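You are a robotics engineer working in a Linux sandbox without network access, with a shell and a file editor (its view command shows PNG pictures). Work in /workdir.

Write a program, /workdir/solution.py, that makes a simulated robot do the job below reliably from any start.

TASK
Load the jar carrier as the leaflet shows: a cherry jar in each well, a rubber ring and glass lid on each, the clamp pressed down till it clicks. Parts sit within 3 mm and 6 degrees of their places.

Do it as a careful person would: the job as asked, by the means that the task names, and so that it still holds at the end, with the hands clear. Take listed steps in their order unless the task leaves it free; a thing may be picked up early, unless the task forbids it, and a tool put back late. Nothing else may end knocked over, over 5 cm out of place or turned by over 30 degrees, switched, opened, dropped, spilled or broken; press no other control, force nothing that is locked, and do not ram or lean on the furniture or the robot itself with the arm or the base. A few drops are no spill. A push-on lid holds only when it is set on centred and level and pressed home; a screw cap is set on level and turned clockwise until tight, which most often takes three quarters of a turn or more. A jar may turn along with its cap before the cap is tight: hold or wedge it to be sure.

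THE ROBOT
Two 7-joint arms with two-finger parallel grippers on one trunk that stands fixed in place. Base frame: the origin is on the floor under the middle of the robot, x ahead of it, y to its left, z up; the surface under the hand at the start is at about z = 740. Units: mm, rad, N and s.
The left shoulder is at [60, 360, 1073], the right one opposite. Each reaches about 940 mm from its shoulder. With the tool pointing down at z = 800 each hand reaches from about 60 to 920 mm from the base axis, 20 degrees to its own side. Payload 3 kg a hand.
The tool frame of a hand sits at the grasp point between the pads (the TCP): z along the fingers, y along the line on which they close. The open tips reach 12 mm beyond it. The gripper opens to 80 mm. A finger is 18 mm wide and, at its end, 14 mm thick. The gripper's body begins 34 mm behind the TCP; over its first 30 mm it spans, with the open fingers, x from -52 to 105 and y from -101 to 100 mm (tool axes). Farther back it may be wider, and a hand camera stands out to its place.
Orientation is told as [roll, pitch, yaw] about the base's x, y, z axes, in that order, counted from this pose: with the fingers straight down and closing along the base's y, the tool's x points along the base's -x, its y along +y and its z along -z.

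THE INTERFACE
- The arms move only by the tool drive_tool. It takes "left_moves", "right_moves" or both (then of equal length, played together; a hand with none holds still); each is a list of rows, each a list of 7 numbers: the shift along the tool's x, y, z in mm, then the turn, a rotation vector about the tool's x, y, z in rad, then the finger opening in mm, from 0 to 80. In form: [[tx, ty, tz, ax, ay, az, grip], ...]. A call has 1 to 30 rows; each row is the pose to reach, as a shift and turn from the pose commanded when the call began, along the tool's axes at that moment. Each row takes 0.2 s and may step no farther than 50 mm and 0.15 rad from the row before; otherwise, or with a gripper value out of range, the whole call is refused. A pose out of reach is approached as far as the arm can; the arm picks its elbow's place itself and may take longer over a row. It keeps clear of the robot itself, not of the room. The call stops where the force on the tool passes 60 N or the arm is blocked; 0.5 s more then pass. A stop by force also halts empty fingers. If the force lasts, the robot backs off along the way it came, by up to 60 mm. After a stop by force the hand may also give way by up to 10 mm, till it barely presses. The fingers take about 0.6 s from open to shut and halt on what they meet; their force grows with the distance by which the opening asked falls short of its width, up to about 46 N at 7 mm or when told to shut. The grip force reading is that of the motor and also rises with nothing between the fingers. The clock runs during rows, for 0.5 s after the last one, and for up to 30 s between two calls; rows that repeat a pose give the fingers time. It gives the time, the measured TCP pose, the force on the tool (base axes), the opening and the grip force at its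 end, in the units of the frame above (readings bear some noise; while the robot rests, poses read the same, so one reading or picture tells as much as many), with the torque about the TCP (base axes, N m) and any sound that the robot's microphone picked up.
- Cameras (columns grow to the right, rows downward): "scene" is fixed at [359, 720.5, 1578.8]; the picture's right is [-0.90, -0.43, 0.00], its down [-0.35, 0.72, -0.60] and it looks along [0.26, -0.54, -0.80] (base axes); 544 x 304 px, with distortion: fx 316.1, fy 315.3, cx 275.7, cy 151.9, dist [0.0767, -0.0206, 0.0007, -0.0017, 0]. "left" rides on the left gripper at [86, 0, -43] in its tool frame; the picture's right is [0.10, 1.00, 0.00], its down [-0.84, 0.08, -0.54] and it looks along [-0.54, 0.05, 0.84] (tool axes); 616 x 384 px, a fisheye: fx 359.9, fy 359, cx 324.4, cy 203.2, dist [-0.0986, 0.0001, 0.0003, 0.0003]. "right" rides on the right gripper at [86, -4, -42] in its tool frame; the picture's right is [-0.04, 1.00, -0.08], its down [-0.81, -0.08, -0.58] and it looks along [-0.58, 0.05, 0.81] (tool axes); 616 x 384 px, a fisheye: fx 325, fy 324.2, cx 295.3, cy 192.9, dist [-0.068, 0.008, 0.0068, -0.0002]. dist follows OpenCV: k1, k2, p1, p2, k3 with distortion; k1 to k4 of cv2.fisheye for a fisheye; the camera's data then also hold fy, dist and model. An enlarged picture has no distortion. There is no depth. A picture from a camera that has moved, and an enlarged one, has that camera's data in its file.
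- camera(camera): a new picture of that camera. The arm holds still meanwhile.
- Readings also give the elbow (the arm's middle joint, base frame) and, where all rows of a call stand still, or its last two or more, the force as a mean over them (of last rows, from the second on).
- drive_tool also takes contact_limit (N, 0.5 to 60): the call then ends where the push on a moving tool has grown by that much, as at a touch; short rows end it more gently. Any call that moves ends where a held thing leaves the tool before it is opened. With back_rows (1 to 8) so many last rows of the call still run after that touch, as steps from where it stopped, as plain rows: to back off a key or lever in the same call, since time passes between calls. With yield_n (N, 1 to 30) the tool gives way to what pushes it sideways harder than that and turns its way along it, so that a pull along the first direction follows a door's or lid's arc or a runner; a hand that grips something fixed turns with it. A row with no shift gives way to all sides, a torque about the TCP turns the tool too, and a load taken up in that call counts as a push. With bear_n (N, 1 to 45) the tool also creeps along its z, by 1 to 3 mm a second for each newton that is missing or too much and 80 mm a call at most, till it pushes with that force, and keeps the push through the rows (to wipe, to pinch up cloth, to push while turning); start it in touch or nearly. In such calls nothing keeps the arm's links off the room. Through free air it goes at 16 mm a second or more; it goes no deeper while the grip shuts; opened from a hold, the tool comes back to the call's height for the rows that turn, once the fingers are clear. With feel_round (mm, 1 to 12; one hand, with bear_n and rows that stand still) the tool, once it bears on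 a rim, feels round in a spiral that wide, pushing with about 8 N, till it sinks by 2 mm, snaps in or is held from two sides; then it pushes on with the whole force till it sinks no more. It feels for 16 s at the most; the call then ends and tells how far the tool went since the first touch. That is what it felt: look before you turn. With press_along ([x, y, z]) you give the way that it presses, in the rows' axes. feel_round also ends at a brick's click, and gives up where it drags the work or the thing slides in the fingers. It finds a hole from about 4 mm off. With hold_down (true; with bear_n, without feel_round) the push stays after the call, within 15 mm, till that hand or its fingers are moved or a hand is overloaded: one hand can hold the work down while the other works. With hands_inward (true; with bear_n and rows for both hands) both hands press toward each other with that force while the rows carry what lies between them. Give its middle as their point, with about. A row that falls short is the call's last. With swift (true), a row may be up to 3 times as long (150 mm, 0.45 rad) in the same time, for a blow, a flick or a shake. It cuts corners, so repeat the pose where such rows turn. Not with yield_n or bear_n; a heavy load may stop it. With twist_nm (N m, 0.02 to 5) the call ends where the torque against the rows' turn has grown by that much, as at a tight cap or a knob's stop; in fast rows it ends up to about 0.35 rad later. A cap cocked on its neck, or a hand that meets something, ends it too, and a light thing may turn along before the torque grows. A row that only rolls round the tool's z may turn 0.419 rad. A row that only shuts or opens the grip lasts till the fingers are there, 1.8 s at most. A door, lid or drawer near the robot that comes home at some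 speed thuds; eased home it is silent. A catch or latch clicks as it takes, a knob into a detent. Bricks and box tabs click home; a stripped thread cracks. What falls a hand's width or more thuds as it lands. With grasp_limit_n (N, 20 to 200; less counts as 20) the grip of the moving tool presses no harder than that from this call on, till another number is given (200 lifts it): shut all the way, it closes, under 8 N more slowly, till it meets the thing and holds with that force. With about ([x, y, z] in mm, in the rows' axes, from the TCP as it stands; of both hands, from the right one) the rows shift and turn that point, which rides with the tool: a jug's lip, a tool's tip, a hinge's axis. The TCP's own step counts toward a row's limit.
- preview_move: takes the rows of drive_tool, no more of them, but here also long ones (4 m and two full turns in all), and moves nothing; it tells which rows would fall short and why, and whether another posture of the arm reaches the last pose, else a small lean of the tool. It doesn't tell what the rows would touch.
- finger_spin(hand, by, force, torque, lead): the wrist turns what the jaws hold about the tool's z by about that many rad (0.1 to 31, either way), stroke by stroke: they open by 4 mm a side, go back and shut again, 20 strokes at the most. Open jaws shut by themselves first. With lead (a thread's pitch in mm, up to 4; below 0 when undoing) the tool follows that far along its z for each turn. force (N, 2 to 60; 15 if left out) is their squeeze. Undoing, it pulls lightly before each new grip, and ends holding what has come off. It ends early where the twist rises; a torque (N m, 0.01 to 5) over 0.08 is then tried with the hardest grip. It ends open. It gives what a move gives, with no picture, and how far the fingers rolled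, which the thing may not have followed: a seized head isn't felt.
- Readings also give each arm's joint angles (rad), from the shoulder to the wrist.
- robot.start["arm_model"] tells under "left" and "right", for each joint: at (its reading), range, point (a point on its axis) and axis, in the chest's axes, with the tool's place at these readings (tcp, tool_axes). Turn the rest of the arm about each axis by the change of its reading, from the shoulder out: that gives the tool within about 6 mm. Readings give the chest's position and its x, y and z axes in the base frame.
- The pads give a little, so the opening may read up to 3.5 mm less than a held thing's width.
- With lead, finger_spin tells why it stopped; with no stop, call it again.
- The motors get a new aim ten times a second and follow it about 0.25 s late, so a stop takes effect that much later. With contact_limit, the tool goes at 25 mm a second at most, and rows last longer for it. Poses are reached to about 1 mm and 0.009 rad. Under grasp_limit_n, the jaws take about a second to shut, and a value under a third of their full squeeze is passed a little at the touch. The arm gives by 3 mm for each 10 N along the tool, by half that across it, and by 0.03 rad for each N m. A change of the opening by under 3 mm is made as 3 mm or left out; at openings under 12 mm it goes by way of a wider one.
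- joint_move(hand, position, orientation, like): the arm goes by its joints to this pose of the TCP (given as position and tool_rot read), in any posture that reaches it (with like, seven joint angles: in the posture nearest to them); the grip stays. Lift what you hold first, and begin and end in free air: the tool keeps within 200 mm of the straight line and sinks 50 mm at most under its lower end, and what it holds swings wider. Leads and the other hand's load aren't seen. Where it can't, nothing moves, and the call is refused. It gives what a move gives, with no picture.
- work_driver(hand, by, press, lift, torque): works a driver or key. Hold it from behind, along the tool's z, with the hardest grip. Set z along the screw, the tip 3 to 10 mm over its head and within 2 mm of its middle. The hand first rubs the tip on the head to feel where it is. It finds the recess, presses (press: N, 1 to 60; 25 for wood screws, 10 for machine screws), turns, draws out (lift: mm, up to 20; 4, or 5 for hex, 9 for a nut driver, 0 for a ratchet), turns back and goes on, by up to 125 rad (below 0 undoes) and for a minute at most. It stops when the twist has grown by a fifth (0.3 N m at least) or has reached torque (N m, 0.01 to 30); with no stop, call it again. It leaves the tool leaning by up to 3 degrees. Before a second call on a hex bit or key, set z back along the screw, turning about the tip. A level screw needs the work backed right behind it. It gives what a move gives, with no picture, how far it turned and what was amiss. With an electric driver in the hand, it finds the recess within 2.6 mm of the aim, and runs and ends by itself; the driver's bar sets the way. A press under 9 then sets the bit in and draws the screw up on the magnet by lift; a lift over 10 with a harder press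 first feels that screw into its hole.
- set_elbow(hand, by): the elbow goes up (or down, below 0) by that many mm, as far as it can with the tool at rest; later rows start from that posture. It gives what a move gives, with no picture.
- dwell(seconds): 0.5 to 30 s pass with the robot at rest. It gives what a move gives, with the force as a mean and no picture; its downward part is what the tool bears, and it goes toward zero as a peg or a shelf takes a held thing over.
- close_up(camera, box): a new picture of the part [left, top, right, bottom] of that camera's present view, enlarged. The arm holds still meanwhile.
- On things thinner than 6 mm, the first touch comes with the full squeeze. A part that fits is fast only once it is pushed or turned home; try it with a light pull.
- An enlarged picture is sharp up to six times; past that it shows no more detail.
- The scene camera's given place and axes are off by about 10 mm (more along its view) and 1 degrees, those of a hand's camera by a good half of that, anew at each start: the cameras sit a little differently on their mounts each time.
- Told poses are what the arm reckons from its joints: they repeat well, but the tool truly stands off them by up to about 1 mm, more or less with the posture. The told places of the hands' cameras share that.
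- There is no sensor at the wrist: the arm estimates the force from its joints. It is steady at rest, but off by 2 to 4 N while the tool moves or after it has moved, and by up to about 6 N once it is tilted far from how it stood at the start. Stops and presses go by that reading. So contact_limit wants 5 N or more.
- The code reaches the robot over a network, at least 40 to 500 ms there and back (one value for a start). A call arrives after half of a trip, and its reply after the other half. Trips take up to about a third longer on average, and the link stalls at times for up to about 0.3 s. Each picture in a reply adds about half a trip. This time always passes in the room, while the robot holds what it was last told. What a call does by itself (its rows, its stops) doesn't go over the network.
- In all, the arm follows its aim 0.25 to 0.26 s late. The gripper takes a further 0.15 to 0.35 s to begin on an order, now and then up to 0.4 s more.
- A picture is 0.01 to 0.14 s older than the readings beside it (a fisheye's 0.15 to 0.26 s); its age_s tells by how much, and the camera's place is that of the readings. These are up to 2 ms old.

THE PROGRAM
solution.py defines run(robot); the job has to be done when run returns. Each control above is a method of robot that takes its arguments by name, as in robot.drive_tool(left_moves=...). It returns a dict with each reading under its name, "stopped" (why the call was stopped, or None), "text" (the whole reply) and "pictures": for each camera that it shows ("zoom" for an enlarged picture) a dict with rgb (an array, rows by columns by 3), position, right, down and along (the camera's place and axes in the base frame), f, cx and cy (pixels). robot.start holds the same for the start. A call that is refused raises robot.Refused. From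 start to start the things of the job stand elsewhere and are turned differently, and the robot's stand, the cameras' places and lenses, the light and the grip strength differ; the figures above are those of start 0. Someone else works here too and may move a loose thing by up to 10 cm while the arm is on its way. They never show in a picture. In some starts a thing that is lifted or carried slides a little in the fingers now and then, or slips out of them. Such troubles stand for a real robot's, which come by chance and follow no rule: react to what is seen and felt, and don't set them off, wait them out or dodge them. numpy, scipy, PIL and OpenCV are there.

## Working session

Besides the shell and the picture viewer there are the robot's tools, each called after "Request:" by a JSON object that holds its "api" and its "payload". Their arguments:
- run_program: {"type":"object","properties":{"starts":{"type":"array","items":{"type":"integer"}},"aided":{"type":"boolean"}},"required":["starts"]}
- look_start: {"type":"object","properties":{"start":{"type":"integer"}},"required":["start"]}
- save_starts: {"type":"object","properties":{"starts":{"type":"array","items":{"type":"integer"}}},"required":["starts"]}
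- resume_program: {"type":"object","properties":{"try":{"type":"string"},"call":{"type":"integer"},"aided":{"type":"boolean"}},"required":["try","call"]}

Start 0 reads:
clock: 0.0
left_position: [572.0, 201.9, 1037.4]
left_tool_rot: [0.0, 0.0, 0.0]
left_wrist_force: [0.0, 0.0, 0.0]
left_ft_torque: [0.0, 0.0, 0.0]
left_grip_width: 80.0
left_gripper_force: 0.1
left_joint angles: [0.213, 0.002, 0.087, 2.157, 0.0, 0.983, 0.3]
left_elbow: [139.2, 335.9, 1389.0]
right_position: [565.2, -251.2, 1070.8]
right_tool_rot: [0.0, 0.0, 0.002]
right_wrist_force: [0.0, 0.0, 0.0]
right_ft_torque: [0.0, 0.0, 0.0]
right_grip_width: 80.0
right_gripper_force: 0.0
right_joint angles: [0.117, -0.091, 0.093, 2.176, 0.01, 1.056, 0.204]
right_elbow: [112.0, -346.0, 1395.1]
chest position: [-0.1, -0.1, 1073.2]
chest axes: [[1.0, 0.0005, 0.0], [-0.0005, 1.0, 0.0], [0.0, 0.0, 1.0]]
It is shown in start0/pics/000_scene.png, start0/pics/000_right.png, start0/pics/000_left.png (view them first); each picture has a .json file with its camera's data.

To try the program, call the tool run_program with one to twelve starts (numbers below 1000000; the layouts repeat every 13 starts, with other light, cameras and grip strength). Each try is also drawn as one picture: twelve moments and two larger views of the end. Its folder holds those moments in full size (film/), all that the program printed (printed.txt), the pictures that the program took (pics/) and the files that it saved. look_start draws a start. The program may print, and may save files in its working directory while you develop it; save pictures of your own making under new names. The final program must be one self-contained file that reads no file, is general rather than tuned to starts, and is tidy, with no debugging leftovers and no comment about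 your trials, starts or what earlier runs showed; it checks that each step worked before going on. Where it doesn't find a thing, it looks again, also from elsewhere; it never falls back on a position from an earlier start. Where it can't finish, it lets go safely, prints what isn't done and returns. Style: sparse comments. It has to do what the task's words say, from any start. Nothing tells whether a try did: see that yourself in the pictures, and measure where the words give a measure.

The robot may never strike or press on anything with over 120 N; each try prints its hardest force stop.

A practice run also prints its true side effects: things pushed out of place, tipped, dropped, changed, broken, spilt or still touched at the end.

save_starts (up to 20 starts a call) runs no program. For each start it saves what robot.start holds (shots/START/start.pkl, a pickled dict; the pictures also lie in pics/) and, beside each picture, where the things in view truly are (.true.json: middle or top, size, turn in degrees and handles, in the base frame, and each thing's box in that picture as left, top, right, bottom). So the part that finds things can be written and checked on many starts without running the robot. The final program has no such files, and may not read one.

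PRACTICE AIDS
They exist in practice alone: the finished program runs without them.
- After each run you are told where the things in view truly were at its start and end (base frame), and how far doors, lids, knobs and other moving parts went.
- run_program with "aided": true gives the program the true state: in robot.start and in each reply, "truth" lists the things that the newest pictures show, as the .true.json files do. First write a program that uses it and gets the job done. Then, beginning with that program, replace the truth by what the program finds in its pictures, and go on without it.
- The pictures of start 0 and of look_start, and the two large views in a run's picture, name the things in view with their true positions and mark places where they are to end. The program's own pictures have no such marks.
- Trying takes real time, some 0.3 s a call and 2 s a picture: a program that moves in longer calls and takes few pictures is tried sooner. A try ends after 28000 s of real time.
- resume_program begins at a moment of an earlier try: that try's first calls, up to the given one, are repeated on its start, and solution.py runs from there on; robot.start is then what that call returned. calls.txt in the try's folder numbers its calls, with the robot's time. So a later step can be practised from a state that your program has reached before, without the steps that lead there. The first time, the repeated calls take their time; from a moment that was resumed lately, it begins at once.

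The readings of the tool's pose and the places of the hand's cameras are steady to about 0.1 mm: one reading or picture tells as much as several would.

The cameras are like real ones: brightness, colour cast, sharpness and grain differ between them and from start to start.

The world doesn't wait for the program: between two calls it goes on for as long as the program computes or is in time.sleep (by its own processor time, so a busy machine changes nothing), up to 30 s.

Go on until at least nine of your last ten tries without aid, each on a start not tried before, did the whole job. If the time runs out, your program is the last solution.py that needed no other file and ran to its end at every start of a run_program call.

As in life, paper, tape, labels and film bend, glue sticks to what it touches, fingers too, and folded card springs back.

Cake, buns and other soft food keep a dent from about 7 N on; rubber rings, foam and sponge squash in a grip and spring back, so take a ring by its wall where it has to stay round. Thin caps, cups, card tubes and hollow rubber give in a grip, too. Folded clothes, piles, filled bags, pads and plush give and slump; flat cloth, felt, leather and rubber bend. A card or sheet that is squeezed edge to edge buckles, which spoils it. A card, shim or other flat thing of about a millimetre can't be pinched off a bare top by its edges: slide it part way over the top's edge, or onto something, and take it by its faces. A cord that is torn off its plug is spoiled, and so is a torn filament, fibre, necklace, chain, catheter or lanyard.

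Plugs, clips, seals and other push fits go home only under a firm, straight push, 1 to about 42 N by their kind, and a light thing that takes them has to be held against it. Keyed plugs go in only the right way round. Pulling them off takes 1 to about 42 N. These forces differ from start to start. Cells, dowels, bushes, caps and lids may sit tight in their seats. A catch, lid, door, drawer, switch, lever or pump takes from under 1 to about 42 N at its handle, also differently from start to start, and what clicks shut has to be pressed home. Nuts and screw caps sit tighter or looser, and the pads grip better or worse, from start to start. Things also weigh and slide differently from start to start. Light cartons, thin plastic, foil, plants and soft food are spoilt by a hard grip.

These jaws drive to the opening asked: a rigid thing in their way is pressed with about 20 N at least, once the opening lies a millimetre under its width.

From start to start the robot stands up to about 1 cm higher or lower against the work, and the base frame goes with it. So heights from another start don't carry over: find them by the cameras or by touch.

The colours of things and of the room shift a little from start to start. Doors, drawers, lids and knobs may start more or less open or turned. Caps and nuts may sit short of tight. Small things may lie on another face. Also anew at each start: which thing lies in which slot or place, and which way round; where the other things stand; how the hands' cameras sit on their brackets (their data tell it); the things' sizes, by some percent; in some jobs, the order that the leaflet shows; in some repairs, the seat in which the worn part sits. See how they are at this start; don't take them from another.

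```bash
cd /workdir; ls -laR . | head -50; cat start0/pics/*.json; nproc; free -g
```

```text
.:
total 16
drwxr-xr-x  4 agent agent 4096 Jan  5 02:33 .
drwxr-xr-x 22 root  root  4096 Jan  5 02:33 ..
drwxr-xr-x  2 agent agent 4096 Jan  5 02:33 pics
drwxr-xr-x  3 agent agent 4096 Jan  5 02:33 start0

./pics:
total 8
drwxr-xr-x 2 agent agent 4096 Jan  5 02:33 .
drwxr-xr-x 4 agent agent 4096 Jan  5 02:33 ..

./start0:
total 12
drwxr-xr-x 3 agent agent 4096 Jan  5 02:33 .
drwxr-xr-x 4 agent agent 4096 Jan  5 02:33 ..
drwxr-xr-x 2 agent agent 4096 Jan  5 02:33 pics

./start0/pics:
total 980
drwxr-xr-x 2 agent agent   4096 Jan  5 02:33 .
drwxr-xr-x 3 agent agent   4096 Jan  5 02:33 ..
-rw-r--r-- 1 agent agent    273 Jan  1  1970 000_left.json
-rw-r--r-- 1 agent agent 378235 Jan  1  1970 000_left.png
-rw-r--r-- 1 agent agent    268 Jan  1  1970 000_right.json
-rw-r--r-- 1 agent agent 340682 Jan  1  1970 000_right.png
-rw-r--r-- 1 agent agent    276 Jan  1  1970 000_scene.json
-rw-r--r-- 1 agent agent 256600 Jan  1  1970 000_scene.png
{"position": [485.5, 202.0, 1081.2], "right": [-0.0966, 0.9953, -0.0004], "down": [0.8372, 0.0815, 0.5408], "along": [0.5383, 0.0519, -0.8411], "f": 359.9, "cx": 324.4, "cy": 203.2, "fy": 359.0, "dist": [-0.0986, 0.0001, 0.0003, 0.0003], "model": "fisheye", "age_s": 0.189}{"position": [478.9, -256.2, 1111.9], "right": [0.0347, 0.9959, 0.0837], "down": [0.8106, -0.077, 0.5804], "along": [0.5845, 0.0476, -0.81], "f": 325.0, "cx": 295.3, "cy": 192.9, "fy": 324.2, "dist": [-0.068, 0.008, 0.0068, -0.0002], "model": "fisheye", "age_s": 0.21}{"position": [359.0, 720.5, 1578.8], "right": [-0.9006, -0.4347, 0.0], "down": [-0.3464, 0.7177, -0.6041], "along": [0.2626, -0.5441, -0.7969], "f": 316.1, "cx": 275.7, "cy": 151.9, "fy": 315.3, "dist": [0.0767, -0.0206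, 0.0007, -0.0017, 0], "model": "radial", "age_s": 0.091}2
               total        used        free      shared  buff/cache   available
Mem:               3           0           3           0           0           3
Swap:              0           0           0
```

View /workdir/start0/pics/000_scene.png

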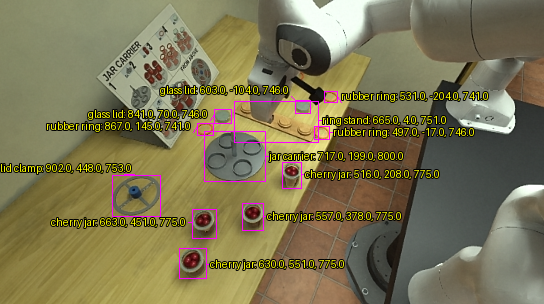

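View /workdir/start0/pics/000_right.png

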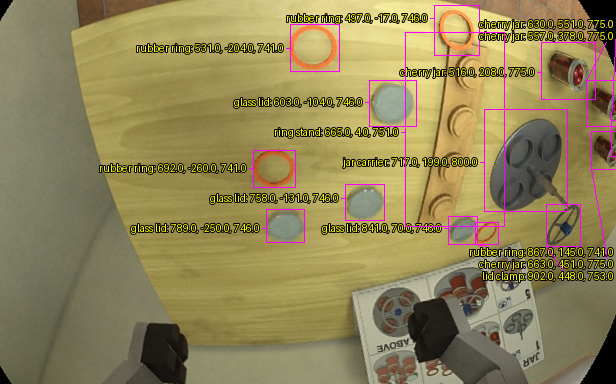

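View /workdir/start0/pics/000_left.png

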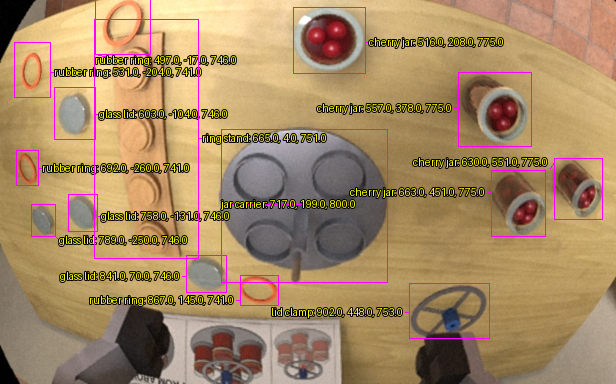

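Request:
{"api": "save_starts", "payload": {"starts": [0,1,2,3,4,5,6,7,8,9,10,11,12,13,14,15,16,17,18,19]}}

```text
shots/0: start.pkl, pics/000_scene.true.json, pics/000_right.true.json, pics/000_left.true.json
shots/1: start.pkl, pics/000_scene.true.json, pics/000_right.true.json, pics/000_left.true.json
shots/2: start.pkl, pics/000_scene.true.json, pics/000_right.true.json, pics/000_left.true.json
shots/3: start.pkl, pics/000_scene.true.json, pics/000_right.true.json, pics/000_left.true.json
shots/4: start.pkl, pics/000_scene.true.json, pics/000_right.true.json, pics/000_left.true.json
shots/5: start.pkl, pics/000_scene.true.json, pics/000_right.true.json, pics/000_left.true.json
shots/6: start.pkl, pics/000_scene.true.json, pics/000_right.true.json, pics/000_left.true.json
shots/7: start.pkl, pics/000_scene.true.json, pics/000_right.true.json, pics/000_left.true.json
shots/8: start.pkl, pics/000_scene.true.json, pics/000_right.true.json, pics/000_left.true.json
shots/9: start.pkl, pics/000_scene.true.json, pics/000_right.true.json, pics/000_left.true.json
shots/10: start.pkl, pics/000_scene.true.json, pics/000_right.true.json, pics/000_left.true.json
shots/11: start.pkl, pics/000_scene.true.json, pics/000_right.true.json, pics/000_left.true.json
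shots/12: start.pkl, pics/000_scene.true.json, pics/000_right.true.json, pics/000_left.true.json
shots/13: start.pkl, pics/000_scene.true.json, pics/000_right.true.json, pics/000_left.true.json
shots/14: start.pkl, pics/000_scene.true.json, pics/000_right.true.json, pics/000_left.true.json
shots/15: start.pkl, pics/000_scene.true.json, pics/000_right.true.json, pics/000_left.true.json
shots/16: start.pkl, pics/000_scene.true.json, pics/000_right.true.json, pics/000_left.true.json
shots/17: start.pkl, pics/000_scene.true.json, pics/000_right.true.json, pics/000_left.true.json
shots/18: start.pkl, pics/000_scene.true.json, pics/000_right.true.json, pics/000_left.true.json
shots/19: start.pkl, pics/000_scene.true.json, pics/000_right.true.json, pics/000_left.true.json
```

Request:
{"api": "look_start", "payload": {"start": 1}}

```text
clock: 0.0
left_position: [605.3, 294.5, 1040.0]
left_tool_rot: [0.0, 0.0, 0.0]
left_wrist_force: [0.0, 0.0, 0.0]
left_ft_torque: [0.0, 0.0, 0.0]
left_grip_width: 79.9
left_gripper_force: 0.2
left_joint angles: [0.059, 0.037, 0.061, 2.107, -0.003, 0.998, 0.122]
left_elbow: [153.0, 349.0, 1386.0]
right_position: [630.7, -217.3, 1015.8]
right_tool_rot: [-0.002, 0.0, 0.002]
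right_wrist_force: [0.0, 0.0, 0.0]
right_ft_torque: [0.0, 0.0, 0.0]
right_grip_width: 79.9
right_gripper_force: 0.1
right_joint angles: [0.169, 0.175, 0.079, 1.991, -0.017, 0.976, 0.255]
right_elbow: [193.2, -331.0, 1370.2]
chest position: [0.1, -0.1, 1073.0]
chest axes: [[1.0, 0.0005, 0.0], [-0.0005, 1.0, 0.0], [0.0, 0.0, 1.0]]
pictures: runs/002_start1/pics/000_scene.png, runs/002_start1/pics/000_right.png, runs/002_start1/pics/000_left.png
```

```bash
cd /workdir; cat shots/0/pics/000_left.true.json; echo; python -c "
import pickle
d=pickle.load(open('shots/0/start.pkl','rb'))
for k,v in d.items():
    if k!='pictures': print(k,v)
for k,v in d['pictures'].items(): print(k,{a:(b if a!='rgb' else b.shape) for a,b in v.items()})
"; ls shots/0/pics; python -V; pip list 2>/dev/null
```

```text
{"time_s": 0.0, "things": [{"name": "jar carrier", "centre": [717.0, 199.0, 800.0], "size": [197.0, 197.0, 121.0], "yaw": -82.0, "tilt": 0, "foot_top_z": [740.0, 860.0], "box": [221, 129, 387, 282]}, {"name": "cherry jar", "centre": [516.0, 208.0, 775.0], "size": [55.0, 55.0, 70.0], "yaw": -97.0, "tilt": 0, "foot_top_z": [740.0, 810.0], "box": [293, 7, 365, 73]}, {"name": "rubber ring", "centre": [497.0, -17.0, 746.0], "size": [55.0, 55.0, 3.0], "yaw": -39.0, "tilt": 11, "foot_top_z": [740.0, 752.0], "box": [95, -8, 150, 54]}, {"name": "glass lid", "centre": [758.0, -131.0, 746.0], "size": [55.0, 55.0, 14.0], "yaw": -152.0, "tilt": 0, "foot_top_z": [740.0, 753.0], "box": [68, 194, 97, 231]}, {"name": "cherry jar", "centre": [557.0, 378.0, 775.0], "size": [55.0, 55.0, 70.0], "yaw": 20.0, "tilt": 0, "foot_top_z": [740.0, 810.0], "box": [458, 72, 531, 146]}, {"name": "rubber ring", "centre": [867.0, 145.0, 741.0], "size": [55.0, 55.0, 3.0], "yaw": 7.0, "tilt": 0, "foot_top_z": [740.0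, 743.0], "box": [240, 275, 278, 305]}, {"name": "glass lid", "centre": [603.0, -104.0, 746.0], "size": [55.0, 55.0, 14.0], "yaw": 91.0, "tilt": 0, "foot_top_z": [740.0, 753.0], "box": [54, 87, 95, 139]}, {"name": "cherry jar", "centre": [663.0, 451.0, 775.0], "size": [55.0, 55.0, 70.0], "yaw": -78.0, "tilt": 0, "foot_top_z": [740.0, 810.0], "box": [491, 170, 545, 236]}, {"name": "rubber ring", "centre": [531.0, -204.0, 741.0], "size": [55.0, 55.0, 3.0], "yaw": 127.0, "tilt": 0, "foot_top_z": [740.0, 743.0], "box": [14, 42, 50, 97]}, {"name": "glass lid", "centre": [841.0, 70.0, 746.0], "size": [55.0, 55.0, 14.0], "yaw": 96.0, "tilt": 0, "foot_top_z": [740.0, 753.0], "box": [186, 255, 226, 292]}, {"name": "cherry jar", "centre": [630.0, 551.0, 775.0], "size": [55.0, 55.0, 70.0], "yaw": -97.0, "tilt": 0, "foot_top_z": [740.0, 810.0], "box": [554, 158, 602, 219]}, {"name": "rubber ring", "centre": [692.0, -260.0, 741.0], "size": [55.0, 55.0, 3.0], "yaw": 86.0, "tilt": 0, "foot_top_z": [740.0, 743.0], "box": [16, 150, 38, 185]}, {"name": "glass lid", "centre": [789.0, -250.0, 746.0], "size": [55.0, 55.0, 14.0], "yaw": 124.0, "tilt": 0, "foot_top_z": [740.0, 753.0], "box": [31, 204, 55, 236]}, {"name": "lid clamp", "centre": [902.0, 448.0, 753.0], "size": [132.0, 132.0, 28.0], "yaw": 75.0, "tilt": 0, "foot_top_z": [740.0, 767.0], "box": [409, 283, 489, 338]}, {"name": "ring stand", "centre": [665.0, 4.0, 751.0], "size": [67.0, 302.0, 23.0], "yaw": -91.0, "tilt": 0, "foot_top_z": [740.0, 763.0], "box": [94, 19, 198, 258]}]}
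stopped None
text clock: 0.0
left_position: [572.0, 201.9, 1037.4]
left_tool_rot: [0.0, 0.0, 0.0]
left_wrist_force: [0.0, 0.0, 0.0]
left_ft_torque: [0.0, 0.0, 0.0]
left_grip_width: 80.0
left_gripper_force: 0.1
left_joint angles: [0.213, 0.002, 0.087, 2.157, 0.0, 0.983, 0.3]
left_elbow: [139.2, 335.9, 1389.0]
right_position: [565.2, -251.2, 1070.8]
right_tool_rot: [0.0, 0.0, 0.002]
right_wrist_force: [0.0, 0.0, 0.0]
right_ft_torque: [0.0, 0.0, 0.0]
right_grip_width: 80.0
right_gripper_force: 0.0
right_joint angles: [0.117, -0.091, 0.093, 2.176, 0.01, 1.056, 0.204]
right_elbow: [112.0, -346.0, 1395.1]
chest position: [-0.1, -0.1, 1073.2]
chest axes: [[1.0, 0.0005, 0.0], [-0.0005, 1.0, 0.0], [0.0, 0.0, 1.0]]
clock 0.0
left_position [572.0, 201.9, 1037.4]
left_tool_rot [0.0, 0.0, 0.0]
left_wrist_force [0.0, 0.0, 0.0]
left_ft_torque [0.0, 0.0, 0.0]
left_grip_width 80.0
left_gripper_force 0.1
left_joint angles [0.213, 0.002, 0.087, 2.157, 0.0, 0.983, 0.3]
left_elbow [139.2, 335.9, 1389.0]
right_position [565.2, -251.2, 1070.8]
right_tool_rot [0.0, 0.0, 0.002]
right_wrist_force [0.0, 0.0, 0.0]
right_ft_torque [0.0, 0.0, 0.0]
right_grip_width 80.0
right_gripper_force 0.0
right_joint angles [0.117, -0.091, 0.093, 2.176, 0.01, 1.056, 0.204]
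right_elbow [112.0, -346.0, 1395.1]
chest position [-0.1, -0.1, 1073.2]
chest axes [[1.0, 0.0005, 0.0], [-0.0005, 1.0, 0.0], [0.0, 0.0, 1.0]]
arm_model {'left': {'at': [0.2131, 0.00175, 0.08727, 2.15705, -0.00017, 0.98332, 0.3002], 'range': [[-2.86234, 2.86234], [-1.72788, 1.72788], [-2.86234, 2.86234], [0.10472, 3.03687], [-2.86234, 2.86234], [-0.57596, 3.12414], [-3.64774, 2.07694]], 'point': [[60.0, 360.0, 0.0], [60.0, 360.0, 0.0], [60.5, 359.9, 316.0], [139.3, 335.5, 315.9], [488.3, 227.4, 171.5], [488.3, 227.4, 171.5], [572.3, 201.4, 64.5]], 'axis': [[0.0, 0.0, -1.0], [0.2115, 0.9774, 0.0], [-0.0017, 0.0004, -1.0], [0.2958, 0.9553, -0.0002], [-0.7948, 0.2462, 0.5547], [0.2959, 0.9552, 0.0], [0.0004, -0.0001, 1.0]], 'slides': [False, False, False, False, False, False, False], 'tcp': [572.2, 201.4, -35.5], 'tool_axes': [[-1.0, 0.0002, 0.0004], [0.0002, 1.0, 0.0001], [-0.0004, 0.0001, -1.0]]}, 'right': {'at': [0.11624, -0.08988, 0.09303, 2.17573, 0.00977, 1.05558, 0.20368], 'range': [[-2.86234, 2.86234], [-1.72788, 1.72788], [-2.86234, 2.86234], [0.10472, 3.03687], [-2.86234, 2.86234], [-0.57596, 3.12414], [-3.64774, 2.07694]], 'point': [[60.0, -360.0, 0.0], [60.0, -360.0, 0.0], [31.8, -363.3, 314.7], [112.2, -346.2, 322.1], [479.0, -269.4, 204.6], [479.0, -269.4, 204.6], [565.2, -251.6, 97.6]], 'axis': [[0.0, 0.0, 1.0], [-0.1159, 0.9933, 0.0], [-0.0892, -0.0104, 0.996], [-0.2073, 0.9782, -0.0083], [0.852, 0.1764, -0.4929], [-0.2027, 0.9793, 0.0001], [-0.0002, 0.0001, -1.0]], 'slides': [False, False, False, False, False, False, False], 'tcp': [565.2, -251.6, -2.4], 'tool_axes': [[-1.0, -0.0005, 0.0002], [-0.0005, 1.0, 0.0001], [-0.0002, 0.0001, -1.0]]}}
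scene {'position': array([ 359. ,  720.5, 1578.8]), 'right': array([-0.9006, -0.4347,  0.    ]), 'down': array([-0.3464,  0.7177, -0.6041]), 'along': array([ 0.2626, -0.5441, -0.7969]), 'f': 316.1, 'cx': 275.7, 'cy': 151.9, 'fy': 315.3, 'dist': array([ 0.0767, -0.0206,  0.0007, -0.0017,  0.    ]), 'model': 'radial', 'age_s': 0.091, 'rgb': (304, 544, 3)}
right {'position': array([ 478.9, -256.2, 1111.9]), 'right': array([0.0347, 0.9959, 0.0837]), 'down': array([ 0.8106, -0.077 ,  0.5804]), 'along': array([ 0.5845,  0.0476, -0.81  ]), 'f': 325.0, 'cx': 295.3, 'cy': 192.9, 'fy': 324.2, 'dist': array([-0.068 ,  0.008 ,  0.0068, -0.0002]), 'model': 'fisheye', 'age_s': 0.21, 'rgb': (384, 616, 3)}
left {'position': array([ 485.5,  202. , 1081.2]), 'right': array([-9.660e-02,  9.953e-01, -4.000e-04]), 'down': array([0.8372, 0.0815, 0.5408]), 'along': array([ 0.5383,  0.0519, -0.8411]), 'f': 359.9, 'cx': 324.4, 'cy': 203.2, 'fy': 359.0, 'dist': array([-0.0986,  0.0001,  0.0003,  0.0003]), 'model': 'fisheye', 'age_s': 0.189, 'rgb': (384, 616, 3)}
000_left.json
000_left.png
000_left.true.json
000_right.json
000_right.png
000_right.true.json
000_scene.json
000_scene.png
000_scene.true.json
Python 3.13.15
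```

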